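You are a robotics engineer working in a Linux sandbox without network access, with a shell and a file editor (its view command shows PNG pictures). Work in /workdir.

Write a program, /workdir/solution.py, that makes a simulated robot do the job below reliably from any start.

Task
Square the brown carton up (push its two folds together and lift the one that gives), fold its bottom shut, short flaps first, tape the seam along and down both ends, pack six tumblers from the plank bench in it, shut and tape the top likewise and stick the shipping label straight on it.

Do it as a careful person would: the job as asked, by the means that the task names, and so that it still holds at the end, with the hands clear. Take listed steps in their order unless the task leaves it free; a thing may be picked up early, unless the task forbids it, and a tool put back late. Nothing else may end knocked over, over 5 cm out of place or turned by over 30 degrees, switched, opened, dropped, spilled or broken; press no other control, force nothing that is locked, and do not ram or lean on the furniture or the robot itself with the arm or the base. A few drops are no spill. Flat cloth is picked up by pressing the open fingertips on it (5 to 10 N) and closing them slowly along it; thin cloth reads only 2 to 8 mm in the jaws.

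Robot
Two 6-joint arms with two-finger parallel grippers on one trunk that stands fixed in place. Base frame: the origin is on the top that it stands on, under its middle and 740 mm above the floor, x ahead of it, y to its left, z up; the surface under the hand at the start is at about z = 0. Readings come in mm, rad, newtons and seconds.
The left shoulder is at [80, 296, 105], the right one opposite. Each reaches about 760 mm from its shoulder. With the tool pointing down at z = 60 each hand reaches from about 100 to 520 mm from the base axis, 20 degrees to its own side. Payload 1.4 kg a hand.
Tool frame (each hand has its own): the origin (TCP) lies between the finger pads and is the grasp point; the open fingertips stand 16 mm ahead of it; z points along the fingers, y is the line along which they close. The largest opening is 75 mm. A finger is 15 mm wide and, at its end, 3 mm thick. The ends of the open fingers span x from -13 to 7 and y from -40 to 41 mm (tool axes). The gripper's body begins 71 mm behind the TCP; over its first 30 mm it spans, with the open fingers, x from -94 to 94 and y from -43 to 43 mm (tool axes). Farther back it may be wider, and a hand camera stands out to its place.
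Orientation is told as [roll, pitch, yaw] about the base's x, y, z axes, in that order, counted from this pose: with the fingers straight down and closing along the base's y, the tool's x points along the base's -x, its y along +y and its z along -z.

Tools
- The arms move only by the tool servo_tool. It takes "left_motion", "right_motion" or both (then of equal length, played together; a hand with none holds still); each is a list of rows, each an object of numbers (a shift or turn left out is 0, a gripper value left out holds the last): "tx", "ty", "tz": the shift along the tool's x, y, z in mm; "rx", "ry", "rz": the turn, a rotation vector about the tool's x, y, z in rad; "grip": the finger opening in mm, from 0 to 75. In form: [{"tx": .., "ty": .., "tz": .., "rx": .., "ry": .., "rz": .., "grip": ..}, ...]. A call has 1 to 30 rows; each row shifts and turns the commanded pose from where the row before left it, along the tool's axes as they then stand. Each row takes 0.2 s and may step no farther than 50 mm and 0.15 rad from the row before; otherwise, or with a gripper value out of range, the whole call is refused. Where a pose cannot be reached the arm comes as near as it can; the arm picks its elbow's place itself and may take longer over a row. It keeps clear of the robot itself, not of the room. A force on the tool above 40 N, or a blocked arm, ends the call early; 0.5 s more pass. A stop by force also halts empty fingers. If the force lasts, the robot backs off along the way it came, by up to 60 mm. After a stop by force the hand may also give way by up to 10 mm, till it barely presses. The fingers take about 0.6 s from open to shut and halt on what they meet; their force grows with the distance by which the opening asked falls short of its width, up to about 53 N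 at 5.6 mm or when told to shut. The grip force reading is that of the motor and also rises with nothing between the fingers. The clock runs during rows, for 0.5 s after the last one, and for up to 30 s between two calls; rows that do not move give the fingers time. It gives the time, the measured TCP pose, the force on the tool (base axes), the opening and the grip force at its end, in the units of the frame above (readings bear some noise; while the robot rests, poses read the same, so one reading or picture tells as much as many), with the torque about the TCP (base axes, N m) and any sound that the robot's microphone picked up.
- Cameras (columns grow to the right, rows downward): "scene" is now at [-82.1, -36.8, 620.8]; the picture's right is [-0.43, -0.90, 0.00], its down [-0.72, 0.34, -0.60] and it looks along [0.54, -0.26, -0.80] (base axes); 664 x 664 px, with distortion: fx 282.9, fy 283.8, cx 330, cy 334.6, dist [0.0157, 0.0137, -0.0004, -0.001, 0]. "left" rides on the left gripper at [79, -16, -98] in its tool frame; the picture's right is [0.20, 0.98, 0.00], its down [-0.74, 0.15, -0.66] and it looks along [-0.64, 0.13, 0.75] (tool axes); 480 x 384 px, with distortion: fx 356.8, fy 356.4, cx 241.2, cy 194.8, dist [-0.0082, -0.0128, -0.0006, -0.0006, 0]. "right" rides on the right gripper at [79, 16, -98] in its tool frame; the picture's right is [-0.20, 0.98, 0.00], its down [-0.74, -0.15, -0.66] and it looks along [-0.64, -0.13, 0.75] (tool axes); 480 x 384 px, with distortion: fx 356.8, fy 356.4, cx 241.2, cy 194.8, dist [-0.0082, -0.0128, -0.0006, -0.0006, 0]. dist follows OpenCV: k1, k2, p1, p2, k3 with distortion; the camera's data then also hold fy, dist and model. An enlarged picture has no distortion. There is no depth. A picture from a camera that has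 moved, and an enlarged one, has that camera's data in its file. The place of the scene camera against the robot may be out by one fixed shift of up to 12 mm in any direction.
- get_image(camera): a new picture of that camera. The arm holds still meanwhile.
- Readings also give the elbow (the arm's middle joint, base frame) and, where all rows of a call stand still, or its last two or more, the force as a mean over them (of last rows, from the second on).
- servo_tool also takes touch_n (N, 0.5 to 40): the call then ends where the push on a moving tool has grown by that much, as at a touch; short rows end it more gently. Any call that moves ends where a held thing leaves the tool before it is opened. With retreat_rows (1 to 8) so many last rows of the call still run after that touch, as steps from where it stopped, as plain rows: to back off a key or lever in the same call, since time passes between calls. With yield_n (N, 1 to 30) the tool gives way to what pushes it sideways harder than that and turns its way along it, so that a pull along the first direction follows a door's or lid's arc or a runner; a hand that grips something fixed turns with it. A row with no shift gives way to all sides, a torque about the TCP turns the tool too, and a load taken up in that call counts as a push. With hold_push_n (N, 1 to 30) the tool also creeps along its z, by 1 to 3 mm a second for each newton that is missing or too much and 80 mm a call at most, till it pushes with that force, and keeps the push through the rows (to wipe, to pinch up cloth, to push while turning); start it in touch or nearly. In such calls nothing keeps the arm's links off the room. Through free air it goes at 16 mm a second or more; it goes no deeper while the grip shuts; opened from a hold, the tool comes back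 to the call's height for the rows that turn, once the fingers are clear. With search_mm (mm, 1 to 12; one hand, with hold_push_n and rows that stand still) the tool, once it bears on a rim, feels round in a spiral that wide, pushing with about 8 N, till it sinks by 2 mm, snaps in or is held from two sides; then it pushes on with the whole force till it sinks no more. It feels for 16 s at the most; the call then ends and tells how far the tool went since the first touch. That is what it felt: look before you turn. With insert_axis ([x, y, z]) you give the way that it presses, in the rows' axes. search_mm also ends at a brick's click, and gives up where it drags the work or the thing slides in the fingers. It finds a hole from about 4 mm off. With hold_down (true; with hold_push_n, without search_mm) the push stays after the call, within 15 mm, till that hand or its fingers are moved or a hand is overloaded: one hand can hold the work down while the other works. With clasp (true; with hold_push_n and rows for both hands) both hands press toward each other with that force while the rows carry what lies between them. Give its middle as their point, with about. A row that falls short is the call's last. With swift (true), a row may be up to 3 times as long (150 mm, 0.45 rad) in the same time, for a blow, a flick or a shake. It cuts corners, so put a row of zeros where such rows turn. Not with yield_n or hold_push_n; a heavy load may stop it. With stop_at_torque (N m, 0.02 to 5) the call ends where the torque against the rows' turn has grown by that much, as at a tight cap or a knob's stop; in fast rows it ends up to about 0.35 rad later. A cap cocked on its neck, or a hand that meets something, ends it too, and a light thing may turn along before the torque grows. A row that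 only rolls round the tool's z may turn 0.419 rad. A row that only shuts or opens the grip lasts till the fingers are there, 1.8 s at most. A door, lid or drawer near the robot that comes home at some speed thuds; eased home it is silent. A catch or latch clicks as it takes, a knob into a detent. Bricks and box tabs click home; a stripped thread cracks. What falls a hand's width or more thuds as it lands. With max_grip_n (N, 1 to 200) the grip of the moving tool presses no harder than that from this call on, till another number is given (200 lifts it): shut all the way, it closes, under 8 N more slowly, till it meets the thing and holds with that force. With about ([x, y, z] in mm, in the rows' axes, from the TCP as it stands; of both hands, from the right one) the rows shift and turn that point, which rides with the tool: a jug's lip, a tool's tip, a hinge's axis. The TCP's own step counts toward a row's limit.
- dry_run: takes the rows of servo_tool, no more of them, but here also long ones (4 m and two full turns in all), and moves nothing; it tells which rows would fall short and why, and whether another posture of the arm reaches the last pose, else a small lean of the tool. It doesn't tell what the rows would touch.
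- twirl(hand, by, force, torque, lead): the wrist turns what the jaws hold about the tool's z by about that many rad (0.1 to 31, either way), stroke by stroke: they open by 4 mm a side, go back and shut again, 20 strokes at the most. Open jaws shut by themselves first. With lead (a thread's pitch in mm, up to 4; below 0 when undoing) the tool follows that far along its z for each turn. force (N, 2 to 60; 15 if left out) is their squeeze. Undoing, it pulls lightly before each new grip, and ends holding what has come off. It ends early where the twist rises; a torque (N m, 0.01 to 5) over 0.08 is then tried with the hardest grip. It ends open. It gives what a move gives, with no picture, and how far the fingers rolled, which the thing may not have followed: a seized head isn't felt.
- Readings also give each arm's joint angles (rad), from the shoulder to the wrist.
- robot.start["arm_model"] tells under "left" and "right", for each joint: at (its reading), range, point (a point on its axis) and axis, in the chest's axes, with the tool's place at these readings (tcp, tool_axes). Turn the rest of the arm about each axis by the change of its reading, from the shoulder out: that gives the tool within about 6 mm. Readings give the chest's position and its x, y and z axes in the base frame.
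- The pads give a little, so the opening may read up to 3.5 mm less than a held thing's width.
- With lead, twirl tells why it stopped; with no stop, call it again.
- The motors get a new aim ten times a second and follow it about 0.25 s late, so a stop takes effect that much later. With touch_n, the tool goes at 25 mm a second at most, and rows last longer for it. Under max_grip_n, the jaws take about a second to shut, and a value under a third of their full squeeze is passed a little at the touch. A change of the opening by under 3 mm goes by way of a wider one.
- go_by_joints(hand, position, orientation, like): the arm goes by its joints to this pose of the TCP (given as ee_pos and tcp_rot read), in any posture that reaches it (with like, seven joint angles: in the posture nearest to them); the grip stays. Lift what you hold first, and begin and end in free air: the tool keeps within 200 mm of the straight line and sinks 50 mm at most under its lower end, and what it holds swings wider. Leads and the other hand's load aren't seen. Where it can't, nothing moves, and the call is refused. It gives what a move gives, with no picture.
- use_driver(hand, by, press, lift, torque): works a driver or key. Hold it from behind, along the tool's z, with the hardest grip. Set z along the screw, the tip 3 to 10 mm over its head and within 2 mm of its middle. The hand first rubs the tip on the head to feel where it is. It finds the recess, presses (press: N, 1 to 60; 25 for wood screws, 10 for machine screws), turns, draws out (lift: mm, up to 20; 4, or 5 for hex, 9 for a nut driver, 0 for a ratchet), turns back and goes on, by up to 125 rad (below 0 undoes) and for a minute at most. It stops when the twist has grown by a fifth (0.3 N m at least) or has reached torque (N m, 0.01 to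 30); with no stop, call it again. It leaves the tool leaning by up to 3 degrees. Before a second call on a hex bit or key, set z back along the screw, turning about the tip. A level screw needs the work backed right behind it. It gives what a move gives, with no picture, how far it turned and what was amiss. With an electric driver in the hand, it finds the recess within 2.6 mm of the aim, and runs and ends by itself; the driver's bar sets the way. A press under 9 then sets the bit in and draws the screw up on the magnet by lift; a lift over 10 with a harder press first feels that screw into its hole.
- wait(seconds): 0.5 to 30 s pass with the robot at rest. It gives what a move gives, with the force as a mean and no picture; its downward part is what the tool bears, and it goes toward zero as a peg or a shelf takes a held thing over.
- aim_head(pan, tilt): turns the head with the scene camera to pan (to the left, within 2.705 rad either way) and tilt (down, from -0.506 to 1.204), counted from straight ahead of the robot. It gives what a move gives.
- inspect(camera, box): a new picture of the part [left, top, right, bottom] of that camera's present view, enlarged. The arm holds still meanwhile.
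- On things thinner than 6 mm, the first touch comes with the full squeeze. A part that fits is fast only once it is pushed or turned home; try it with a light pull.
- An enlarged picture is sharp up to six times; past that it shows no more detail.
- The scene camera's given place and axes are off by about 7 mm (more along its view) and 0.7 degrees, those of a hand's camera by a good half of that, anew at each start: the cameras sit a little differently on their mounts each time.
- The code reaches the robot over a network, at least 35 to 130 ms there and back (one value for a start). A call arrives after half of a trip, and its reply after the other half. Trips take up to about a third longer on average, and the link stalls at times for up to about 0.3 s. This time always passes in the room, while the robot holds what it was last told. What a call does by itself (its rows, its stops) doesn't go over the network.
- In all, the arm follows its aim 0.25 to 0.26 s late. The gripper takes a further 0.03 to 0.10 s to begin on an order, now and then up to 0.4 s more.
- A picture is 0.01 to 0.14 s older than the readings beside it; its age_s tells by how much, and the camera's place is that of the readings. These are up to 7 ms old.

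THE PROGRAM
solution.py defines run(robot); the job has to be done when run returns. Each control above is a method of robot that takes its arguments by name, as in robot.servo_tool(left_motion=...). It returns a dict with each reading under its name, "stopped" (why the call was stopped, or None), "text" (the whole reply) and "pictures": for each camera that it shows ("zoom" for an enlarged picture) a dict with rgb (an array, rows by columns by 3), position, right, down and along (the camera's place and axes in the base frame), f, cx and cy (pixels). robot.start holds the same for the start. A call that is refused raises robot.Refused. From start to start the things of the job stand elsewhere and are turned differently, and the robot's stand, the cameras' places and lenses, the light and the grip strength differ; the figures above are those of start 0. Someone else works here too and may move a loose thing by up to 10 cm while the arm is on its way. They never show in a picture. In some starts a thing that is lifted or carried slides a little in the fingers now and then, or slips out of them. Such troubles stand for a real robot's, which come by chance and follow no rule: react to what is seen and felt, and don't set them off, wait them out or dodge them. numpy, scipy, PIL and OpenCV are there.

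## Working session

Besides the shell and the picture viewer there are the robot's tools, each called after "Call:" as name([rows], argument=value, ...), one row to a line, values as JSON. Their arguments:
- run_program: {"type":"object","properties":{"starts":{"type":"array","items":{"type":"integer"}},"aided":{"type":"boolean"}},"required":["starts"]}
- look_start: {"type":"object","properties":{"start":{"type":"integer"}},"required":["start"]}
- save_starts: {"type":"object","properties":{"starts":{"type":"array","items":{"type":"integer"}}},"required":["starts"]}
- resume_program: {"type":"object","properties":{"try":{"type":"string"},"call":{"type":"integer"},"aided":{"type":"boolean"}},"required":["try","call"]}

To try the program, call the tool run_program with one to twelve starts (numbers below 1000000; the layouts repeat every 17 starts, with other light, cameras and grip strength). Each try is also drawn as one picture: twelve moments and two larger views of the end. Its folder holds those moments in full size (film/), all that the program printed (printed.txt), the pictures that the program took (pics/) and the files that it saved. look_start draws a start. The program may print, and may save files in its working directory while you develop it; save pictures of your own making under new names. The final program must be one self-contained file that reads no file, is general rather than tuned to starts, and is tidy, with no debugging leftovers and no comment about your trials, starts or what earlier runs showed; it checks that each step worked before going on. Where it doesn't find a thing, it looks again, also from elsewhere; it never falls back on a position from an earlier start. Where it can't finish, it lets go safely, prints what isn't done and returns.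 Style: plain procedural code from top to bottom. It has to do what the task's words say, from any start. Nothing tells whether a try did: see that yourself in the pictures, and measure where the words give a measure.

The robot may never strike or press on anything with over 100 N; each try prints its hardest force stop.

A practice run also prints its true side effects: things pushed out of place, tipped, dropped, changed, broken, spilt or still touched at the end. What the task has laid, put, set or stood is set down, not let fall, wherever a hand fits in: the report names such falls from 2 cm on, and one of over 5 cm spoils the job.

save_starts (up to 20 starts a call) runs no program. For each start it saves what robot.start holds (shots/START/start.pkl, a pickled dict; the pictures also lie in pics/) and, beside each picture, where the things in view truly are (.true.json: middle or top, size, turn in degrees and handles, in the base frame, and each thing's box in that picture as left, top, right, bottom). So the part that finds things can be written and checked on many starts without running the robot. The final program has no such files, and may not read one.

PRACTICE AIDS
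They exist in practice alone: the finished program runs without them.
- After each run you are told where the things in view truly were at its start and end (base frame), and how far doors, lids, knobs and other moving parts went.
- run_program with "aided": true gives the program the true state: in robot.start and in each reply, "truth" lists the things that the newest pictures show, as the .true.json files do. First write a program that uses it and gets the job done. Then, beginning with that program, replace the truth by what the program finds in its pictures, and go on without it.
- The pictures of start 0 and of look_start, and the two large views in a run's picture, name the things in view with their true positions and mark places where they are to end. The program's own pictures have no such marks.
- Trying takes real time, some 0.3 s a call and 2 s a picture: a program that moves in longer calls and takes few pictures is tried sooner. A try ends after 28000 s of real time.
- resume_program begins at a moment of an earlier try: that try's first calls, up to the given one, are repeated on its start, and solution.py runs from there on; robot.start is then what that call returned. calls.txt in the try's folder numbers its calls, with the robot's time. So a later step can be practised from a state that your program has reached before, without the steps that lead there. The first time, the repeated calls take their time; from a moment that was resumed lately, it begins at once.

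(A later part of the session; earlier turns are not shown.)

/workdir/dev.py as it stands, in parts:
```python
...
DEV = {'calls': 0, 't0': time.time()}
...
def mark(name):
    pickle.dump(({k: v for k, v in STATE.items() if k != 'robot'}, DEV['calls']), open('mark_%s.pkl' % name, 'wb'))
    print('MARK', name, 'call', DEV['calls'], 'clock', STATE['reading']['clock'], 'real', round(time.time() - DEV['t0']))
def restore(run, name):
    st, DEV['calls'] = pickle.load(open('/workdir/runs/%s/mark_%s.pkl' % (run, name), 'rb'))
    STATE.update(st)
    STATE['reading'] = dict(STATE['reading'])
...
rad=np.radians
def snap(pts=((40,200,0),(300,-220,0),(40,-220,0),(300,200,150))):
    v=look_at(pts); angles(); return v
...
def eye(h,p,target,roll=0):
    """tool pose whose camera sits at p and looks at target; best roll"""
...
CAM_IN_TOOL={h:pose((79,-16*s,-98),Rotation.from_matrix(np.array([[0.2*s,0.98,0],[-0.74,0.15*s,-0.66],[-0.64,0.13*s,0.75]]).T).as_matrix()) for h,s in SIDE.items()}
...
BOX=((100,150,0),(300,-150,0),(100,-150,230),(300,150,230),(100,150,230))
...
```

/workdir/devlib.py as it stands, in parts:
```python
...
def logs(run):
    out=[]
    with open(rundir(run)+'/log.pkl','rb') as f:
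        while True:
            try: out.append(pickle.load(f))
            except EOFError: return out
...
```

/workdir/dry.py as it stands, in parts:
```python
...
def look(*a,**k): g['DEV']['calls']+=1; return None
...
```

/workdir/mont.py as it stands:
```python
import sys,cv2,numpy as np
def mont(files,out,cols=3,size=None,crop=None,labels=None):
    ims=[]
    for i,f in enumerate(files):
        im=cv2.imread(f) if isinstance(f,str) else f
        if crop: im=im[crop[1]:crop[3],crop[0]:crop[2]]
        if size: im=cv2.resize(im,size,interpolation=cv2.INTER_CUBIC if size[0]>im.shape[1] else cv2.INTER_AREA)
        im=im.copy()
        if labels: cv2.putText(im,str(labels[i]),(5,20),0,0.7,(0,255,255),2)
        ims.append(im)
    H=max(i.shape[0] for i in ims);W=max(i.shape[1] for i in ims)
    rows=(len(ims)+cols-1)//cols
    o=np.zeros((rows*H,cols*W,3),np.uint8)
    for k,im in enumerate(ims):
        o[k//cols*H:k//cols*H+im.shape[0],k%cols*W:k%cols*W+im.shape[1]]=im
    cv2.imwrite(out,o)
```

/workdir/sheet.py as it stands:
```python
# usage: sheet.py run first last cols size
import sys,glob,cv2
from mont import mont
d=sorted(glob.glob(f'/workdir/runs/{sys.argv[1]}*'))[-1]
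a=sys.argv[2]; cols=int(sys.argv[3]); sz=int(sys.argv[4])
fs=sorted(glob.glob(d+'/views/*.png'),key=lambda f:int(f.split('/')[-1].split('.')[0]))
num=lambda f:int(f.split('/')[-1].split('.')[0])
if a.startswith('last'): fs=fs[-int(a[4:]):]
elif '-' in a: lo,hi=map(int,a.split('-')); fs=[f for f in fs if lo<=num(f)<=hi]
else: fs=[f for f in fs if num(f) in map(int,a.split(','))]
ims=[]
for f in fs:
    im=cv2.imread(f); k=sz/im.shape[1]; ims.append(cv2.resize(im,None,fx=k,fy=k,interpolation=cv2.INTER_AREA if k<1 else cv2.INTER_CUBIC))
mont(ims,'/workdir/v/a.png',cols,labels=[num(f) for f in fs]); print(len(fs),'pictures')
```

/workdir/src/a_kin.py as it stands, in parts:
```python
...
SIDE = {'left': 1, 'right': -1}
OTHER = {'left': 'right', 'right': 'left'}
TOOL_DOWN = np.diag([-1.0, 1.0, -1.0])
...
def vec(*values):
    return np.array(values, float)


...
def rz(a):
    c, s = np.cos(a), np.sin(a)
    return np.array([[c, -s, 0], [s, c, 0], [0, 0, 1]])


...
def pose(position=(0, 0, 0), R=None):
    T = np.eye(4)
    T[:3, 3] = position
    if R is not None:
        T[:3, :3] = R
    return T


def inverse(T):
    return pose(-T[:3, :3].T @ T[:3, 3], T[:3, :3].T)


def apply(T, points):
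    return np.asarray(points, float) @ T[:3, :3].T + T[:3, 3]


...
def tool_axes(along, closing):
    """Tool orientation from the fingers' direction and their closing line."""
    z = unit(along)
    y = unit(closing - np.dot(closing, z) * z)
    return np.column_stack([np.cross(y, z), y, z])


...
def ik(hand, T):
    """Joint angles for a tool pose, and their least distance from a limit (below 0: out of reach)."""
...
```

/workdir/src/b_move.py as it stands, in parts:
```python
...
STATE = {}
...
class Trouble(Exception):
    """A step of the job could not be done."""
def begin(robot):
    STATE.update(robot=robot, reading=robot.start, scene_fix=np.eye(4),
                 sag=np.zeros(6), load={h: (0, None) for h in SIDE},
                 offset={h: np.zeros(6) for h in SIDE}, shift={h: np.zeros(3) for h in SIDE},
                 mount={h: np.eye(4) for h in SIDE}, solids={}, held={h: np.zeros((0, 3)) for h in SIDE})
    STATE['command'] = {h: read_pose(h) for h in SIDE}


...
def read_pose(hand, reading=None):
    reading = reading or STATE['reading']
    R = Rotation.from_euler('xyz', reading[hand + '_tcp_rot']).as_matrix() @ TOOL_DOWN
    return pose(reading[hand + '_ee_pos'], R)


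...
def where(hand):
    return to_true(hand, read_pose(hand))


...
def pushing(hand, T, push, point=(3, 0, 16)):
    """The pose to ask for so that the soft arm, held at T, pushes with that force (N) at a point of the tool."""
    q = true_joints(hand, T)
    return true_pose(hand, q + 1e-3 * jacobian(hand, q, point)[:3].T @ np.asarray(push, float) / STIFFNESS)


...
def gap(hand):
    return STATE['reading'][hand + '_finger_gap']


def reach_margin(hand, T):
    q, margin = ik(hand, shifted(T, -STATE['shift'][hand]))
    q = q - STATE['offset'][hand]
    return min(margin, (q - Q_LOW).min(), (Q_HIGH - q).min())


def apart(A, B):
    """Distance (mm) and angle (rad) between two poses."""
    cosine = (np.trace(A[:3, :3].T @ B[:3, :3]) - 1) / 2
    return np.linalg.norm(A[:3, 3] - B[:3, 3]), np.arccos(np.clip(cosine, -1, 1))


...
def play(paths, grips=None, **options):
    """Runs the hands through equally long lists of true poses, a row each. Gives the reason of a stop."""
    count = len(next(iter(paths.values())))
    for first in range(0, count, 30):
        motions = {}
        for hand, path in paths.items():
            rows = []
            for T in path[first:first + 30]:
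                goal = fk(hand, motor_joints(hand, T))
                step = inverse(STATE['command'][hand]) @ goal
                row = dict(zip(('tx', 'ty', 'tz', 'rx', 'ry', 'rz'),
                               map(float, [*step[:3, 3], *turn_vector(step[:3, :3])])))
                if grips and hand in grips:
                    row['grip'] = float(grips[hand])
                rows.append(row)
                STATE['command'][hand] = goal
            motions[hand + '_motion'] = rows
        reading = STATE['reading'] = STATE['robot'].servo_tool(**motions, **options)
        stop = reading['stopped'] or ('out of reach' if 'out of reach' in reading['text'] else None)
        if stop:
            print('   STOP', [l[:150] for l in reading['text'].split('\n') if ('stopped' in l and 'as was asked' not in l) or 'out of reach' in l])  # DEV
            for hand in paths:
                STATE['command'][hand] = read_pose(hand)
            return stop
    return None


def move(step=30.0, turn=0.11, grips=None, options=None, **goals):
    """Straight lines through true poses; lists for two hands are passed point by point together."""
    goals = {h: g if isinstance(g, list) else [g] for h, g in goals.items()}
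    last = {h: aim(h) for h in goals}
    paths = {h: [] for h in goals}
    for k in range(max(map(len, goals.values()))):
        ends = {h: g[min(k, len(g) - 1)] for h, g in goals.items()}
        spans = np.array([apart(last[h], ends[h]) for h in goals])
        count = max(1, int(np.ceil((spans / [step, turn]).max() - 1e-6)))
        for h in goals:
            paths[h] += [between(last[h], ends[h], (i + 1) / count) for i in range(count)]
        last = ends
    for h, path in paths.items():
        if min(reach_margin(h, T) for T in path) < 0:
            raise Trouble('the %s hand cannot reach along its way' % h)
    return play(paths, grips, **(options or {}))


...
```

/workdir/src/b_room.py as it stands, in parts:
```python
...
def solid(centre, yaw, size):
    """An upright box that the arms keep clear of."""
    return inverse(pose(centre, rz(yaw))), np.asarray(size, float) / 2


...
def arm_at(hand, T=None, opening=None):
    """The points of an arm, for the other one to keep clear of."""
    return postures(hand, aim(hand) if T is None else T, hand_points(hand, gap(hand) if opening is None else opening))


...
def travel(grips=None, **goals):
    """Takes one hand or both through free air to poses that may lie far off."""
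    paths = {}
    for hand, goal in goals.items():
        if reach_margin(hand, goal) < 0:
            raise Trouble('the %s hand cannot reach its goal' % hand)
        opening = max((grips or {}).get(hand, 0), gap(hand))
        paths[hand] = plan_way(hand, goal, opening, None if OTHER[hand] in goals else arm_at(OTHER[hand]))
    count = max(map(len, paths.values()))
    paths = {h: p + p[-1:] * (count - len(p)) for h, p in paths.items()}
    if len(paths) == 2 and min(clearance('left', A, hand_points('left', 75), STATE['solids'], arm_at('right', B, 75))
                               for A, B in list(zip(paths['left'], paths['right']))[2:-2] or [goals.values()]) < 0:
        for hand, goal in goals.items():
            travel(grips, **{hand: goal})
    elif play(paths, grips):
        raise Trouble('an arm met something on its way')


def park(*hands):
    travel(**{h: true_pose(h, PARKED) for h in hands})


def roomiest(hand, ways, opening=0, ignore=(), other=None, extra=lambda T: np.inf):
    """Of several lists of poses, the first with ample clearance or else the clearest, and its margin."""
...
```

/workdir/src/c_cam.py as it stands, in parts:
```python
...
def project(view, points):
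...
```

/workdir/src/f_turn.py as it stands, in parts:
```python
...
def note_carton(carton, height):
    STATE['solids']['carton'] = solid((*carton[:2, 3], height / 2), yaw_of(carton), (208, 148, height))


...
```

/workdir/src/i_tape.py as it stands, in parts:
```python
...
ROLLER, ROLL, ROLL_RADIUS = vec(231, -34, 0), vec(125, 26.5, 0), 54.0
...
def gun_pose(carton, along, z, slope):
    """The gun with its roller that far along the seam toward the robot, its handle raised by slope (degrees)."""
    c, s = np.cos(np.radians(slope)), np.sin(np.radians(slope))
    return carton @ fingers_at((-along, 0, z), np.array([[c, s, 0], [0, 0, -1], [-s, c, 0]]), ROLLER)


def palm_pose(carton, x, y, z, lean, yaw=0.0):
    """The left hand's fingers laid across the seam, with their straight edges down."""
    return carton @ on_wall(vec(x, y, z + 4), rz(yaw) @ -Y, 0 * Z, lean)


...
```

```bash
cd /workdir; ls runs | tail -12; ls runs/046_start2 runs/046_start2/views | head -60; python3 sheet.py 046 last2 2 700; cat dry.py
```

```text
035_start2
036_start2
037_start2
038_start2
039_start2
040_start2
041_start2
042_start2
043_start2
044_start2
045_start2
046_start2
runs/046_start2:
calls.txt
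film
film.png
log.pkl
mark_end.pkl
mark_ready.pkl
mark_taped.pkl
pics
printed.txt
solution.py
views

runs/046_start2/views:
471.pkl
471.png
477.pkl
477.png
479.pkl
479.png
481.pkl
481.png
483.pkl
483.png
487.pkl
487.png
489.pkl
489.png
491.pkl
491.png
493.pkl
493.png
495.pkl
495.png
497.pkl
497.png
510.pkl
510.png
511.pkl
511.png
2 pictures
# kinematic dry run of solution.py (dev experiments that restore a mark)
import os,sys,pickle,numpy as np
os.makedirs('/tmp/dry',exist_ok=True); os.chdir('/tmp/dry')
g={}; exec(compile(open('/workdir/solution.py').read(),'solution.py','exec'),g)
S=g['STATE']; R=g['Rotation']
class Fake:
    class Refused(Exception): pass
    start=pickle.load(open('/workdir/shots/2/start.pkl','rb'))
    def servo_tool(s,left_motion=None,right_motion=None,**kw):
        r=dict(S['reading']); out=[]
        for h,m in (('left',left_motion),('right',right_motion)):
            if not m: continue
            T=S['command'][h]; r[h+'_ee_pos']=list(T[:3,3]); r[h+'_tcp_rot']=list(R.from_matrix(T[:3,:3]@g['TOOL_DOWN']).as_euler('xyz'))
            rooms=[]
            for row in m[::-1]:
                if np.linalg.norm([row['tx'],row['ty'],row['tz']])>50 or np.linalg.norm([row['rx'],row['ry'],row['rz']])>0.15: print('   ROW TOO LONG',h,row)
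                rooms.append(g['room'](h,g['to_true'](h,T),g['hand_points'](h,row.get('grip',r[h+'_finger_gap']))))
                T=T@g['inverse'](g['pose']([row['tx'],row['ty'],row['tz']],g['turn_matrix']([row['rx'],row['ry'],row['rz']])))
            if 'grip' in m[-1]:
                r[h+'_finger_gap']=m[-1]['grip']
                import inspect
                names=[f.function for f in inspect.stack()]
                if m[-1]['grip']==0 and 'set_grip' in names: r[h+'_finger_gap']={'take_gun':22,'take_tumbler':47}.get(names[names.index('set_grip')+1],0)
            if min(rooms)<8: out.append('%s room %d (row %d/%d)'%(h,min(rooms),len(m)-np.argmin(rooms),len(m)))
            n=len(m)
        r['clock']+=0.2*n+0.7; r['stopped']=None; r['text']=''
        if out: print('   call',g['DEV']['calls'],*out)
        return r
    def __getattr__(s,n): return lambda **kw: S['reading']
def look(*a,**k): g['DEV']['calls']+=1; return None
for n in ('look','look_at','snap'): g[n]=look
for n in ('show','gshow','said','angles'): g[n]=lambda *a,**k:None
g['run'](Fake())
```

View /workdir/v/a.png

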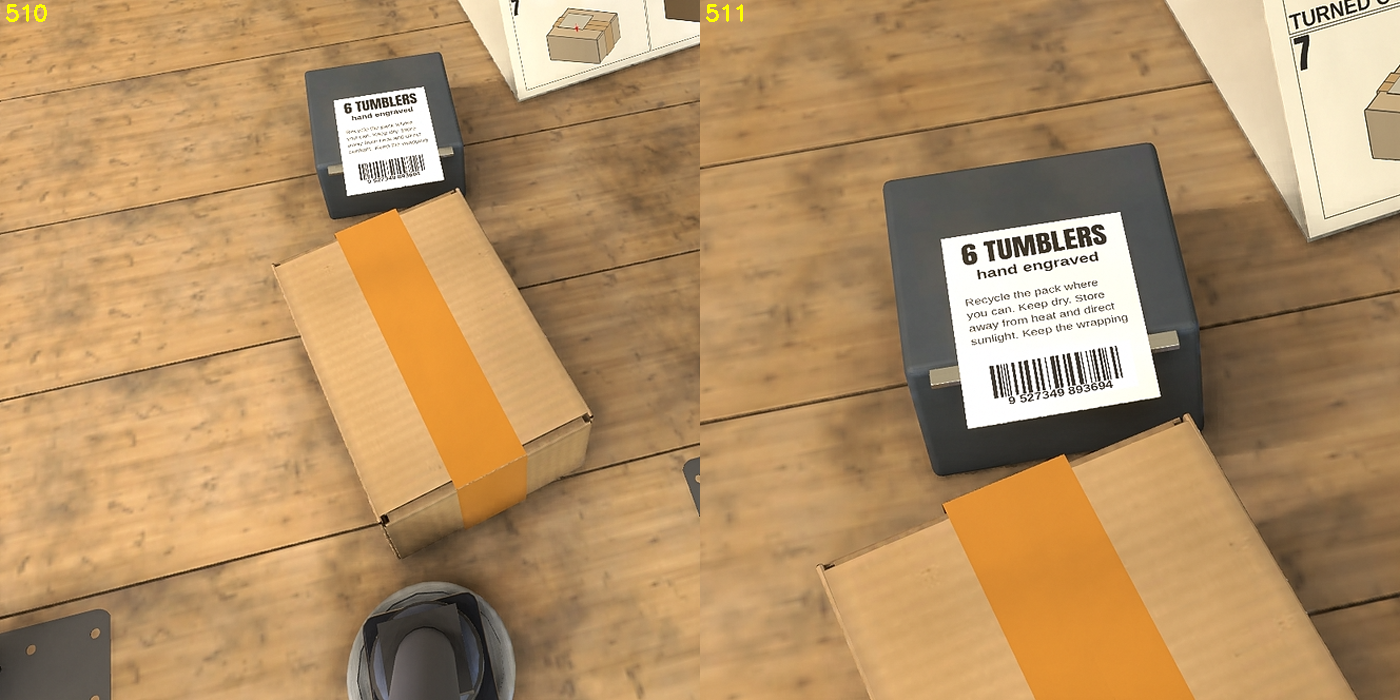

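```bash
cd /workdir; cat > e.py <<'EOF'
def experiment():
    restore('046_start2','end')
    C=pose((192,-38,0),rz(rad(13))); note_carton(C,97); STATE['C']=C
    STATE['solids']['feeder']=solid((417,-45,37),rad(-2),(118,120,75))
    for h,p,t in (('right',vec(20,-190,130),apply(C,(-104,0,50))),('left',vec(370,130,170),apply(C,(104,0,50))),('left',vec(330,130,95),vec(345,-42,72))):
        travel(**{h:eye(h,p,t)}); v=look(h)
        if v is not None:
            uv=project(v,t); c=np.clip(uv,[110,88],[370,296]); look(h,[*(c-[110,88]),*(c+[110,88])])
        park(h)
EOF
./b
```

```text
   tight way right 4 [59, -23]
   tight way right 4 [-23, 59]
   tight way left 4 [59, 2]
   tight way left 18 [2, 59]
   tight way left 4 [59, -31]
   tight way left 16 [-31, 59]
MARK end call 520 clock 995.2000000000002 real 2
```

```bash
cd /workdir; cat >> dev.py <<'EOF'
def eye2(h,target,az,dists=(170,210,250),els=(15,25,35,45),spread=(0,20,-20,40,-40)):
    """roomy pose whose camera looks at target from azimuth az (deg)"""
    target=np.asarray(target,float); ways=[]
    for d,el,da in sorted(itertools.product(dists,els,spread),key=lambda o:o[0]/60+o[1]/15+abs(o[2])/20):
        a,e=rad(az+da),rad(el); p=target+d*vec(np.cos(a)*np.cos(e),np.sin(a)*np.cos(e),np.sin(e))
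        for r in np.arange(-3.1,3.1,0.3):
            T=pose(p,tool_axes(target-p,Z)@rz(r))@inverse(CAM_IN_TOOL[h])
            if T[2,3]>35 and reach_margin(h,T)>0.08: ways.append([T])
    m,w=roomiest(h,ways,gap(h),other=arm_at(OTHER[h])); print('eye',h,round(m),apply(w[0]@CAM_IN_TOOL[h],(0,0,0)).round()); return w[0]
def peek(h,target,az,**k):
    travel(**{h:eye2(h,target,az,**k)}); v=look(h)
    if v is not None:
        c=np.clip(project(v,target),[110,88],[370,296]); look(h,[*(c-[110,88]),*(c+[110,88])])
EOF
cat > e.py <<'EOF'
def experiment():
    restore('046_start2','end')
    C=pose((192,-38,0),rz(rad(13))); note_carton(C,97); STATE['C']=C
    STATE['solids']['feeder']=solid((417,-45,37),rad(-2),(118,120,75))
    peek('right',apply(C,(-104,0,50)),-110); park('right')
    peek('left',apply(C,(104,0,50)),70)
    peek('left',vec(345,-42,72),100); park('left')
EOF
./b
```

```text
eye right 25 [ -65. -246.  115.]
eye left 25 [376. 212. 115.]
eye left 25 [306. 181. 178.]
MARK end call 521 clock 997.9000000000002 real 5
```

Call:
resume_program(try="046_start2", call=511, aided=true)

```text
start 2: the program ran to its end; ended at 1005 s after 13 calls; force stops 0; side effects: none; picture: runs/047_start2/film.png
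truly, at the start (base frame, mm): tumbler middle [269.0, 6.0, 29.0], turned -106.0 degrees; brown carton inside top [144.0, -153.0, 74.0], turned -86.0 degrees; tumbler middle [337.0, 95.0, 29.0], turned -98.0 degrees; tumbler middle [184.0, 84.0, 29.0], turned -82.0 degrees; tumbler middle [309.0, 208.0, 29.0], turned -109.0 degrees; tumbler middle [212.0, 179.0, 29.0], turned -66.0 degrees; tumbler middle [186.0, 9.0, 29.0], turned -96.0 degrees; shipping label middle [384.0, -43.0, 75.0], turned -92.0 degrees; brown carton back top flap middle [275.0, -283.0, 11.0], turned to 0.0 degrees (shut 90.0, open 0.0); carton leaflet middle [591.0, -367.0, 133.0], turned -81.0 degrees; brown carton back wall middle [194.0, -289.0, 11.0], turned to 178.0 degrees (shut 90.0, open 0.0); brown carton front top flap middle [264.0, -143.0, 2.0], turned to 0.0 degrees (shut 90.0, open 0.0); brown carton left top flap middle [258.0, -114.0, 8.0], turned to 0.0 degrees (shut 90.0, open 0.0); label feeder middle [417.0, -45.0, 38.0], turned -92.0 degrees; red tape gun middle [173.0, -487.0, 29.0], turned 15.0 degrees; brown carton left wall middle [181.0, -120.0, 8.0], turned to 2.0 degrees (shut 90.0, open 0.0)
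truly, at the end (base frame, mm): brown carton middle [177.0, 33.0, 47.0], turned 13.0 degrees; tumbler middle [403.0, 362.0, 29.0], turned -66.0 degrees; shipping label middle [384.0, -43.0, 75.0], turned -92.0 degrees; brown carton right top flap middle [257.0, -22.0, 91.0], turned to 89.7 degrees (shut 90.0, open 0.0); brown carton front top flap middle [184.0, -1.0, 94.0], turned to 89.8 degrees (shut 90.0, open 0.0); brown carton back top flap middle [200.0, -71.0, 96.0], turned to 89.9 degrees (shut 90.0, open 0.0)
truly, parts that move: brown carton back top flap turns from 90 (shut) to 0 (open) degrees: 0 at the start, 0 to 90.2 on the way, 89.9 at the end; brown carton back wall turns from 90 (shut) to 0 (open) degrees: 178 at the start, 90.2 to 178 on the way, 90.2 at the end; brown carton front top flap turns from 90 (shut) to 0 (open) degrees: 0 at the start, 0 to 89.8 on the way, 89.8 at the end; brown carton left top flap turns from 90 (shut) to 0 (open) degrees: 0 at the start, 0 to 89.8 on the way, 89.7 at the end; brown carton left wall turns from 90 (shut) to 0 (open) degrees: 2 at the start, 2 to 89.8 on the way, 89.8 at the end; brown carton right top flap turns from 90 (shut) to 0 (open) degrees: 87 at the start, 87 to 89.8 on the way, 89.7 at the end; brown carton back bottom flap turns from 90 (shut) to 0 (open) degrees: 88.9 at the start, 88.7 to 88.9 on the way, 88.7 at the end; brown carton front bottom flap turns from 90 (shut) to 0 (open) degrees: 88.3 at the start, 88.3 to 88.7 on the way, 88.7 at the end
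eye right 25 [ -65. -246.  115.]
eye left 25 [376. 212. 115.]
eye left 25 [306. 181. 178.]
MARK end call 524 clock 1005.2 real 176
```

```bash
cd /workdir; python3 sheet.py 047 last6 2 700
```

```text
6 pictures
```

View /workdir/v/a.png

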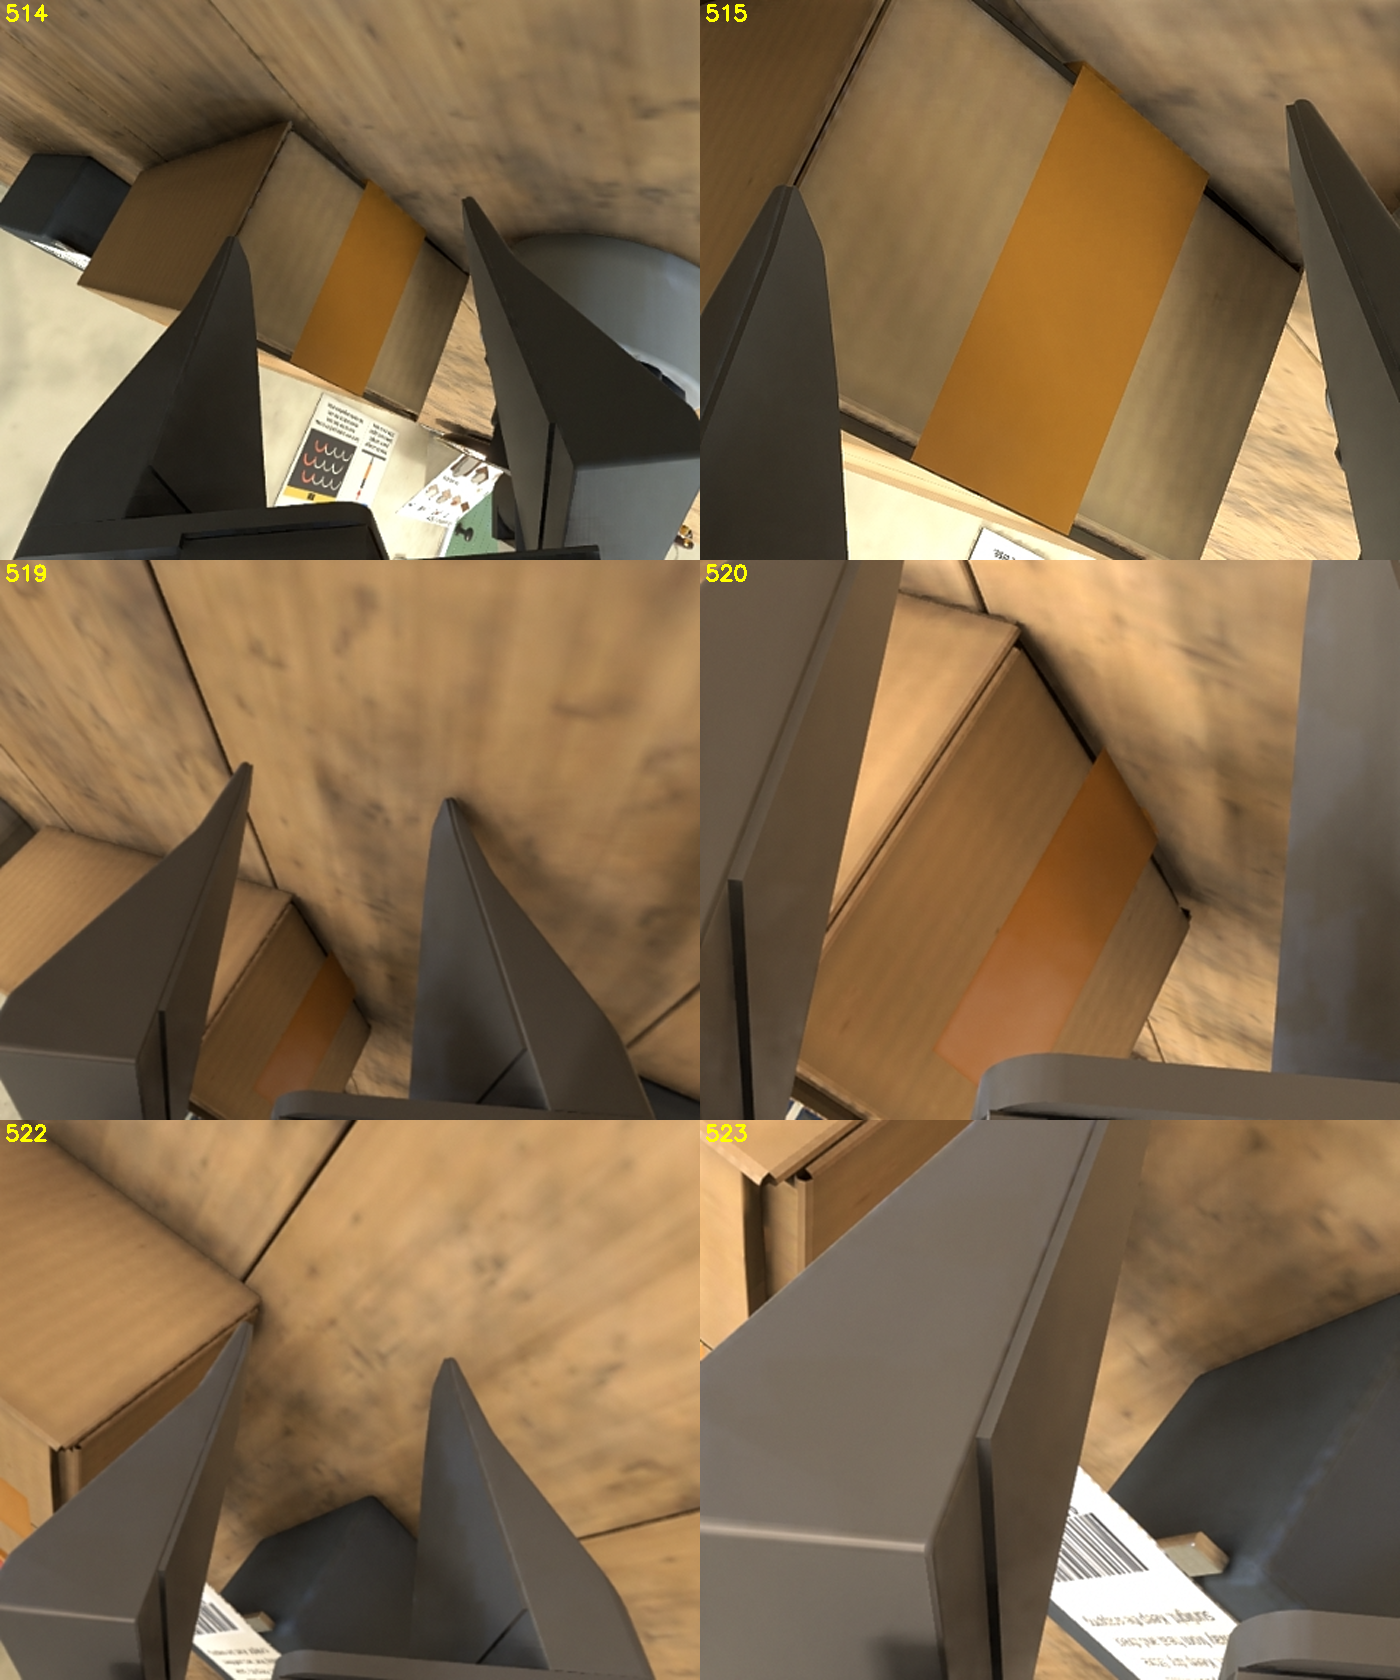

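```bash
cd /workdir; cat > t.py <<'EOF'
from devlib import *
for run in ('046','047'):
  for n,cmd,r in logs(run):
    out=[]
    for h in SIDE:
        d=apart(cmd[h],read_pose(h,r)); out.append('%s %.0f %.1f'%(h[0],d[0],np.degrees(d[1])))
    print(n,out,r.get('heard'),r['stopped'],[l[:200] for l in r['text'].split('\n') if 'reach' in l or 'short' in l])
EOF
python3 t.py; cat runs/046_start2/printed.txt | cut -c1-200; python3 sheet.py 046 477-483 2 700
```

```text
465 ['l 10 2.2', 'r 5 0.9'] None None []
466 ['l 10 2.2', 'r 5 0.5'] None None []
467 ['l 10 2.2', 'r 5 0.4'] None None []
468 ['l 10 2.2', 'r 8 0.4'] None None []
469 ['l 10 2.2', 'r 7 0.5'] None None []
470 ['l 10 2.2', 'r 12 2.7'] None None []
472 ['l 9 2.2', 'r 12 2.9'] None None []
473 ['l 96 18.6', 'r 12 2.9'] None None []
474 ['l 96 18.6', 'r 21 5.6'] None None []
475 ['l 96 18.5', 'r 18 5.6'] None None []
476 ['l 95 18.5', 'r 30 10.2'] rip, snap, rip None []
478 ['l 95 18.5', 'r 26 5.2'] snap, rip None []
480 ['l 95 18.5', 'r 17 2.4'] None None []
482 ['l 95 18.3', 'r 4 0.6'] rip None []
484 ['l 95 18.7', 'r 3 1.0'] None None ["left hand out of reach, approached as far as the arm can: row 29 (row 29: the arm would meet the robot's body; short by 4.0 mm and 0.017 rad)"]
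485 ['l 0 0.1', 'r 11 1.9'] rip, rip, rip None []
486 ['l 0 0.1', 'r 11 5.2'] rip, rip None []
488 ['l 0 0.1', 'r 8 2.6'] None None []
490 ['l 0 0.1', 'r 25 14.1'] rip, rip, snap, rip None []
492 ['l 0 0.1', 'r 22 10.2'] None None []
494 ['l 0 0.1', 'r 22 9.2'] snap None []
496 ['l 0 0.1', 'r 14 2.4'] None None []
498 ['l 67 3.3', 'r 15 2.3'] None None ["left hand out of reach, approached as far as the arm can: row 1 (row 1: the arm would meet the robot's body; short by 11.0 mm and 0.052 rad)"]
499 ['l 75 16.7', 'r 15 2.3'] None None []
500 ['l 75 16.6', 'r 29 7.0'] None None []
501 ['l 75 16.6', 'r 8 3.8'] None None []
502 ['l 75 16.6', 'r 8 3.8'] None None []
503 ['l 75 16.6', 'r 8 3.6'] None None []
504 ['l 75 16.6', 'r 9 3.5'] None None []
505 ['l 75 16.6', 'r 3 2.5'] None None []
506 ['l 75 16.6', 'r 7 0.7'] None None []
507 ['l 75 16.6', 'r 7 0.8'] None None []
508 ['l 75 16.6', 'r 6 0.4'] None None []
509 ['l 75 16.6', 'r 6 0.5'] None None []
512 ['l 75 16.7', 'r 4 0.6'] None None []
513 ['l 75 16.7', 'r 3 0.3'] None None []
516 ['l 75 16.7', 'r 6 0.3'] None None []
517 ['l 75 16.7', 'r 6 0.3'] None None []
518 ['l 84 16.6', 'r 6 0.3'] None None []
521 ['l 85 16.4', 'r 6 0.3'] None None []
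524 ['l 75 17.5', 'r 6 0.3'] None None []
      short [-5.  1. -2.]      short [-2.  0.  0.]MARK ready call 471 clock 879.2 real 26
(-116, -52, 88, 4, 0) [107.   2. -50.] rip, snap, rip
   C=([168,31,48.0],11,89) Ft=83.7 K=90.2 Kb=88.7 Kt=90.0 L=89.8 Lt=89.7 R=89.8 Rb=89.6 Rt=89.7
(-116, 6, 88, 3, -2) [100.   1.  10.] snap, rip
   C=([168,31,48.0],11,89) Ft=83.7 K=90.2 Kb=88.7 Kt=90.0 L=89.8 Lt=89.7 R=89.8 Rb=89.6 Rt=89.7
(-92, 14, 88, 1, 0) [95. -0. 17.] None
   C=([168,31,48.0],11,89) Ft=83.7 K=90.2 Kb=88.7 Kt=90.0 L=89.8 Lt=89.7 R=89.8 Rb=89.6 Rt=89.7
(-45, 12, 88, 1, 4) [31. -2. 12.] rip
   C=([168,31,49.0],11,90) Fb=88.6 Ft=89.7 K=90.2 Kb=88.7 Kt=90.3 L=89.8 Lt=90.0 R=89.8 Rb=89.6 Rt=90.0
   STOP ["left hand out of reach, approached as far as the arm can: row 29 (row 29: the arm would meet the robot's body; short by 4.0 mm and 0.017 rad)"]
(95, 12, 35, 1, 4) [-95.   1.  12.] rip, rip
   C=([168,31,47.0],11,89) Ft=89.7 K=90.2 Kb=88.7 Kt=90.3 L=89.8 Lt=89.9 R=89.8 Rb=89.6 Rt=89.9
(126, -14, 30, 0, 0) [-126.    2.  -17.] None
   C=([168,31,47.0],11,89) Ft=89.7 K=90.2 Kb=88.7 Kt=90.2 L=89.8 Lt=89.9 R=89.8 Rb=89.6 Rt=89.9
(116, -55, 30, -6, 1) [-110.   -3.  -56.] rip, rip, snap, rip
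   C=([176,32,47.0],13,89) Fb=88.7 Ft=89.7 K=90.2 Kb=88.7 Kt=90.2 L=89.8 Lt=89.9 R=89.8 Rb=89.6 Rt=89.9
(116, -55, 42, -4, 0) [-108.   -2.  -57.] None
   C=([176,32,47.0],13,89) Fb=88.7 Ft=89.7 K=90.2 Kb=88.7 Kt=90.2 L=89.8 Lt=89.9 R=89.8 Rb=89.6 Rt=89.9
(116, -55, 52, -4, 0) [-108.   -3.  -56.] snap
   C=([176,32,47.0],13,89) Fb=88.7 Ft=89.7 K=90.2 Kb=88.7 Kt=90.2 L=89.8 Lt=89.8 R=89.8 Rb=89.6 Rt=89.8
(145, 30, 55, 0, 0) [-142.   -0.   27.] None
   C=([176,32,47.0],13,89) Fb=88.7 Ft=89.7 K=90.2 Kb=88.7 Kt=90.1 L=89.8 Lt=89.8 R=89.8 Rb=89.6 Rt=89.8
   STOP ["left hand out of reach, approached as far as the arm can: row 1 (row 1: the arm would meet the robot's body; short by 11.0 mm and 0.052 rad)"]
True
MARK taped call 498 clock 938.1 real 116
   tight way left 20 [-6, 59]
      short [-2.  3. -2.]      short [-1. -1.  2.]   C=([176,32,47.0],13,89) Ft=89.7 Kt=90.1 Rt=89.8
MARK end call 511 clock 971.4 real 153
4 pictures
```

View /workdir/v/a.png

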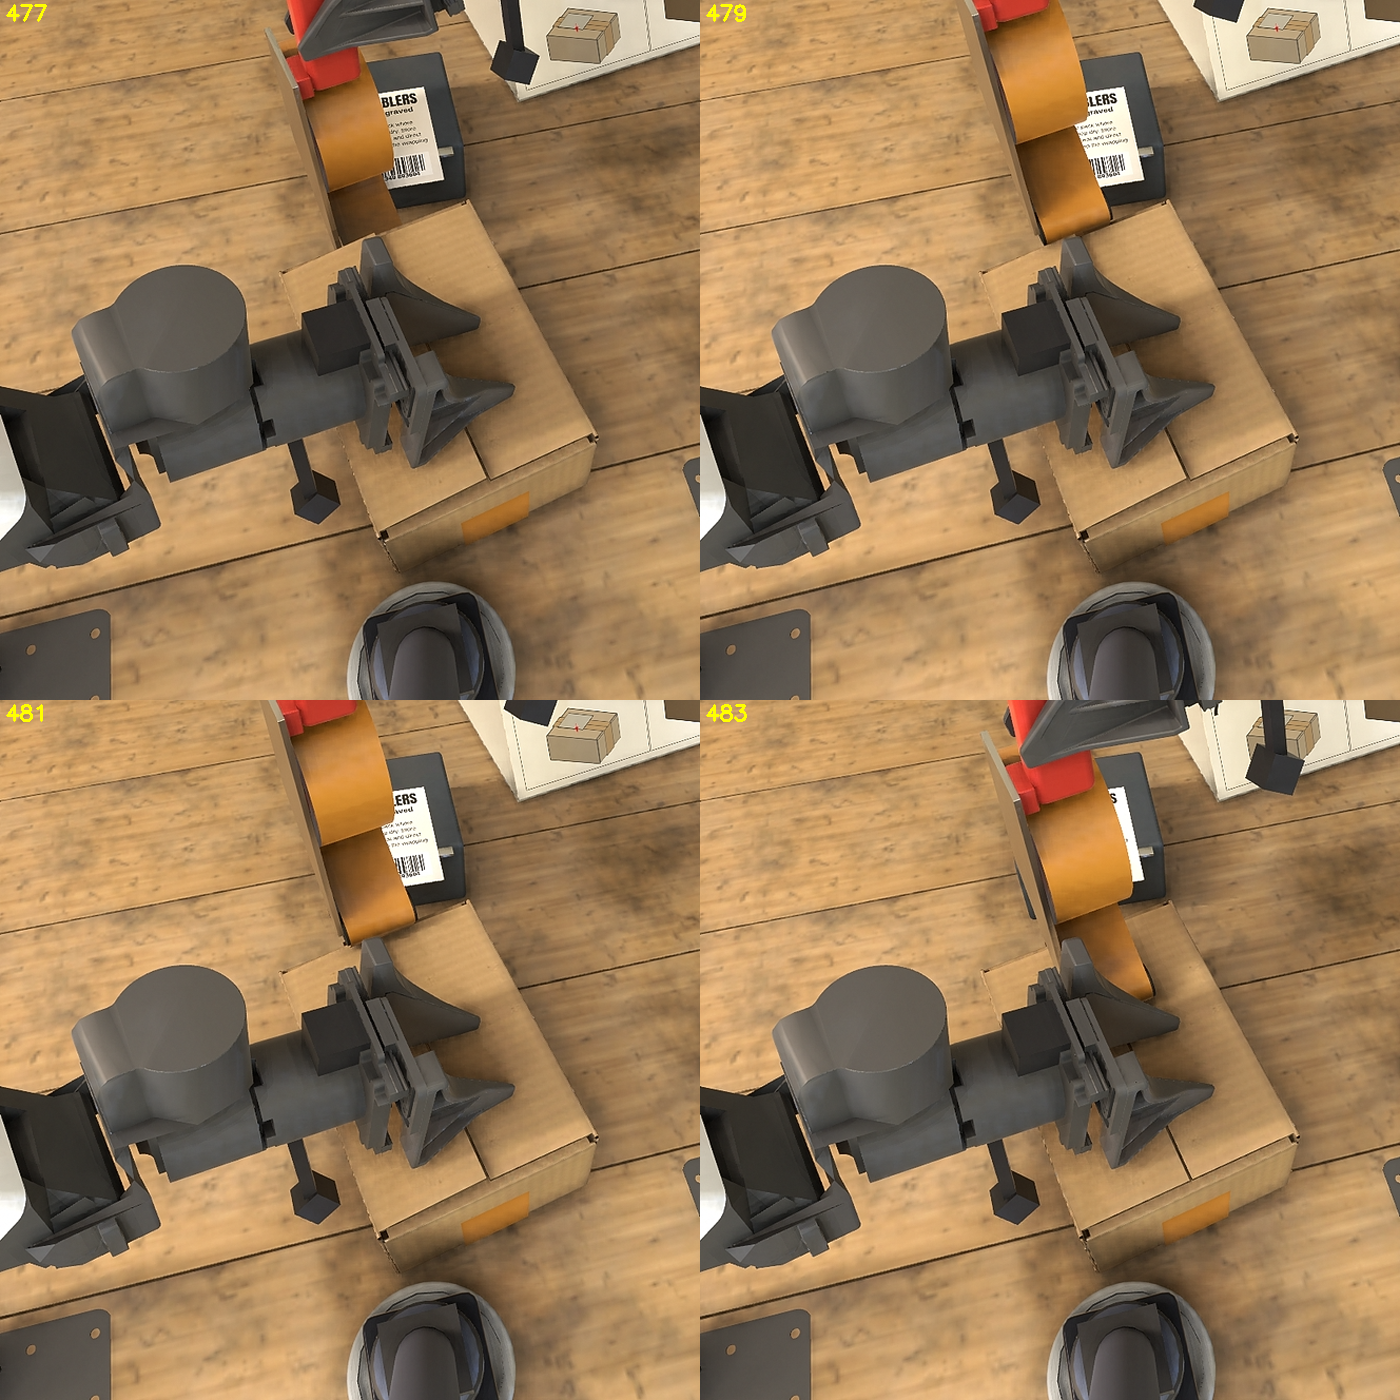

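```bash
cd /workdir; ls runs/036_start2/views/*.png | xargs -n1 basename | tr '\n' ' '; python3 sheet.py 036 last12 4 400; for r in 031 032 033 034 035; do echo $r; grep -n -i "rip\|snap" runs/${r}_start2/printed.txt | cut -c1-160; done
```

```text
226.png 230.png 234.png 236.png 238.png 241.png 245.png 247.png 249.png 252.png 254.png 11 pictures
031
6: roller [315.2 -69.5 151.1] elev 89.4 lean 0.5 F [ 0.1  1.3 -7.3] gap 21.9 ['heard: rip']
8: roller [316.7 -78.5 160.8] elev 85.8 lean 2.6 F [ 3.8 -2.  -1.2] gap 21.9 ['heard: rip']
032
3: roller [261.4 -68.2 176.8] elev 87.4 lean 0.2 F [-0.1 -1.7 -1.7] gap 21.9 ['heard: rip']
8: roller [172.3 -70.5 177. ] elev 49.7 lean 0.5 F [1.3 0.7 1.9] gap 21.9 ['heard: rip, rip, rip']
10: roller [117.8 -68.8 177.6] elev 34.7 lean 0.3 F [ 2.2  2.  -0.6] gap 21.9 ['heard: rip, rip, rip']
13: roller [152.1 -96.4 174.2] elev 13.2 lean 1.5 F [-1.5 -2.   2.9] gap 21.9 ['heard: rip']
033
13: roller [ 93.5 -68.1 107.7] elev 49.6 lean 0.5 F [-3.7 -0.7 -5.4] gap 21.9 ['heard: snap']
14:SAID ["right joints allow a turn about the tool's z of: [2.618, -1.571]", 'heard: snap']
034
12: roller [335.7 -68.8 213.4] elev 89.0 lean 0.7 F [ -4.    1.7 -10.5] gap 21.9 ['heard: snap']
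035
4: roller [ 92.3 -68.4 145.1] elev 30.5 lean -0.1 F [-5.2 -2.4 -1.4] gap 21.9 ['heard: rip']
7: roller [ 97.7 -69.3 111.1] elev 29.4 lean 0.2 F [-6.6 -1.9 -2.8] gap 21.9 ['heard: rip']
15: roller [ 98.9 -68.  109.4] elev 50.3 lean 0.6 F [-3.7 -2.5 -9.9] gap 21.9 ['heard: snap']
```

View /workdir/v/a.png

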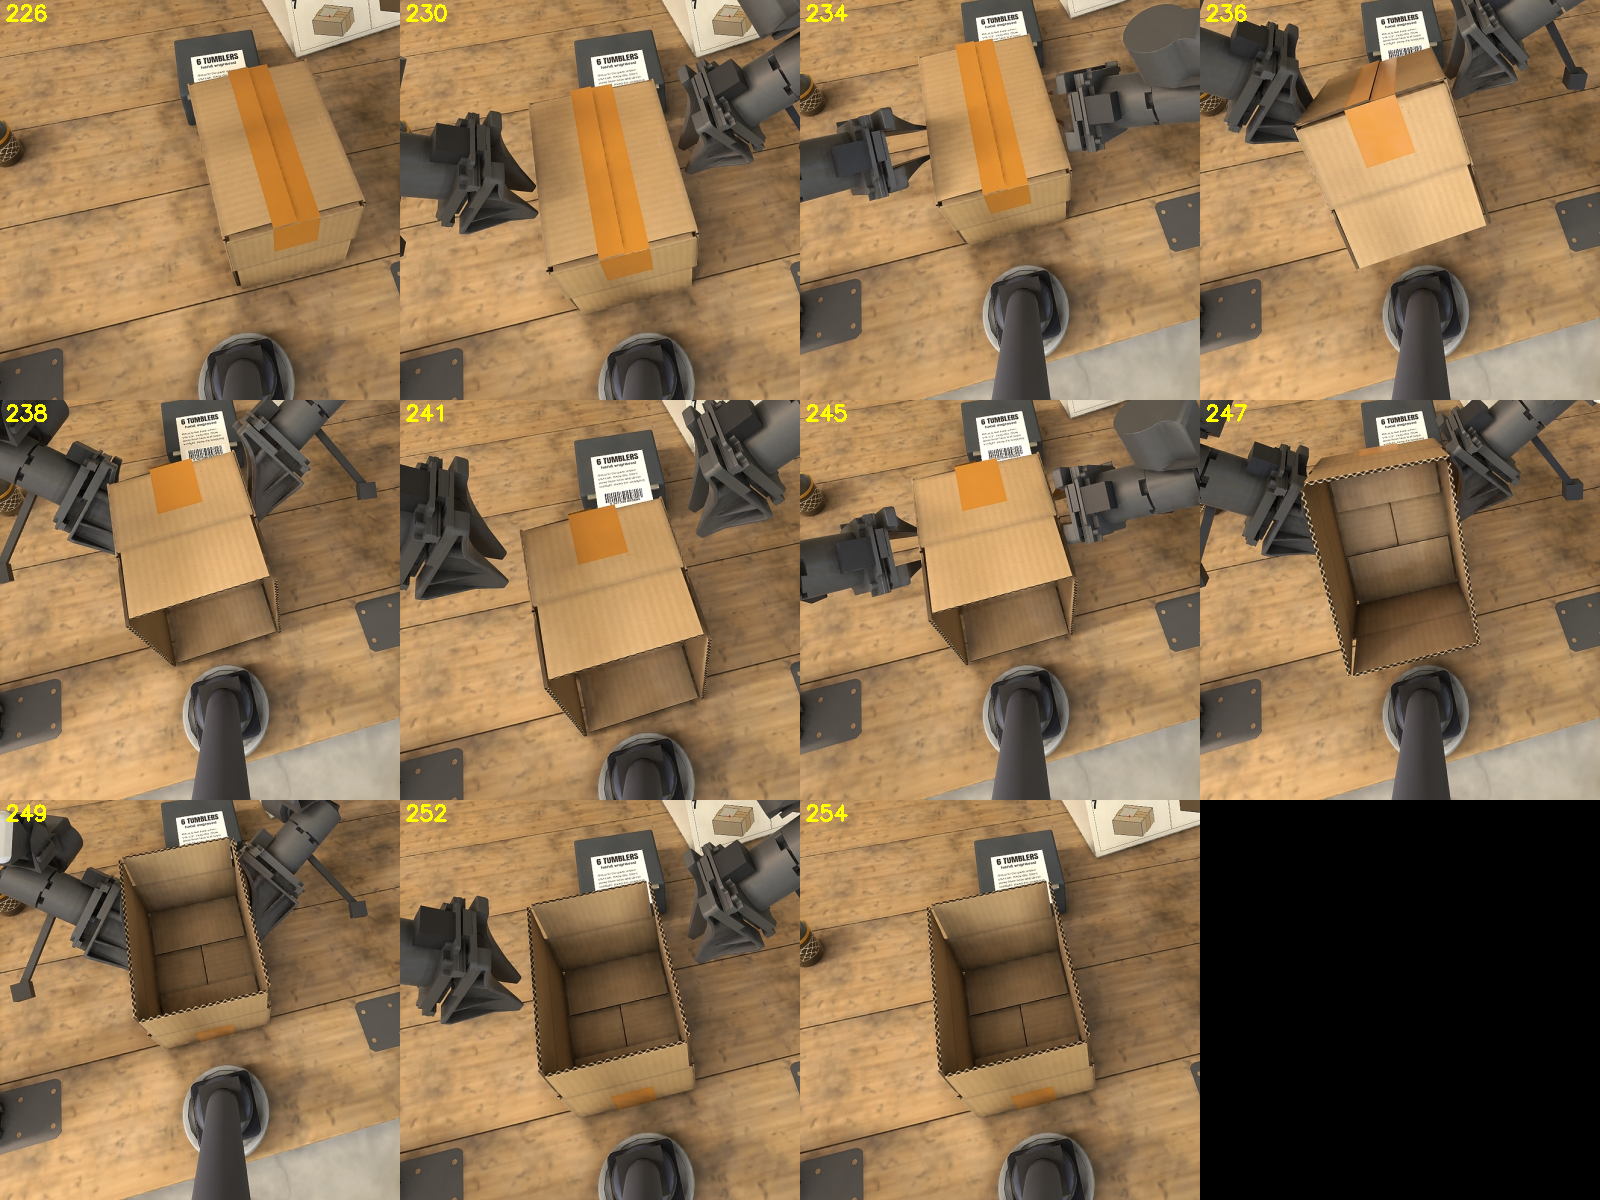

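```bash
cd /workdir; python3 - <<'EOF'
import re
p='src/b_move.py'; s=open(p).read()
old=s[s.index("        stop = reading['stopped'] or"):s.index("def move(")]
new='''        if 'out of reach' in reading['text'] or reading['stopped']:
            print('   STOP', [l[:150] for l in reading['text'].split('\\n') if ('stopped' in l and 'as was asked' not in l) or 'out of reach' in l])  # DEV
            STATE['astray'] |= set(paths)
        if reading['stopped']:
            for hand in paths:
                STATE['command'][hand] = read_pose(hand)
            return reading['stopped']
    return None


def realign(hand):
    """After a move that ended early, gives the arm its aim anew as a whole pose. Needs free air."""
    if hand in STATE['astray']:
        T = STATE['command'][hand]
        angles = Rotation.from_matrix(T[:3, :3] @ TOOL_DOWN).as_euler('xyz')
        try:
            STATE['reading'] = STATE['robot'].go_by_joints(
                hand=hand, position=T[:3, 3].tolist(), orientation=angles.tolist(),
                like=np.insert(ik(hand, T)[0], 2, 0).tolist())
            STATE['astray'].discard(hand)
        except STATE['robot'].Refused as refusal:
            print('the %s arm keeps its aim: %s' % (hand, refusal))


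'''
s=s.replace(old,new).replace("solids={}, held=","solids={}, astray=set(), held=")
open(p,'w').write(s)
p='src/b_room.py'; s=open(p).read()
s=s.replace("""        raise Trouble('an arm met something on its way')
""","""        raise Trouble('an arm met something on its way')
    for hand in goals:
        realign(hand)
""")
open(p,'w').write(s)
EOF
cat > e.py <<'EOF'
def experiment():
    restore('046_start2','ready')
    carton=C=STATE['C']; top=97; lean=0.2
    grip=STATE['gun grip']; roller=apply(inverse(grip),ROLLER)
    def roll(*stations):
        for along,z,slope,onward,down in stations:
            move(step=8,turn=0.06,right=pushing('right',gun_pose(carton,along,top+z,slope)@grip,-onward*carton[:3,0]-down*Z,roller))
            G=inverse(carton)@where('right')@inverse(grip)
            print((along,z,slope,onward,down),apply(G,ROLLER).round(1)-top*Z,'slope %.1f'%np.degrees(np.arctan2(-G[2,0],G[0,0])),STATE['reading'].get('heard'))
    def palm(x, y, z, push, lean):
        return pushing('left', palm_pose(carton, x, y, top + z, lean), -push * Z, (7, 0, 16 + min(y, 0)))
    travel({'left': 50}, left=palm(-30, -32, 75, 0, lean))
    move(step=10, left=[palm(-30, -32, 30, 2, lean), palm(-30, -32, 0, 5, lean), palm(-30, -30, 0, 11, lean)])
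    note_carton(carton, top)
    travel(right=gun_pose(carton, -132, top + 40, 88) @ grip); mark('above')
    roll(*[(-132,z,88,0,0) for z in (20,0,-15,-30,-42,-52)]); mark('beside')
    roll((-124,-52,88,0,0),(-116,-52,88,0,0),(-116,-52,88,1,0),(-116,-52,88,2,0),(-116,-52,88,4,0))
    roll(*[(-116,z,88,4,-1) for z in (-46,-40,-34,-28,-22,-16,-10)],(-116,-2,88,3.5,-1.5),(-116,6,88,3,-2)); snap(BOX)
    roll((-108, 14, 88, 2, -1), (-92, 14, 88, 1, 0),(-80, 12, 88, 1, 3), (-45, 12, 88, 1, 4)); snap(BOX)
EOF
./b | tail -3
```

```text
(-80, 12, 88, 1, 3) [66.6  2.1 14.2] slope 89.8 None
(-45, 12, 88, 1, 4) [30.  -0.3 10.5] slope 90.5 None
MARK end call 501 clock 921.8 real 3
```

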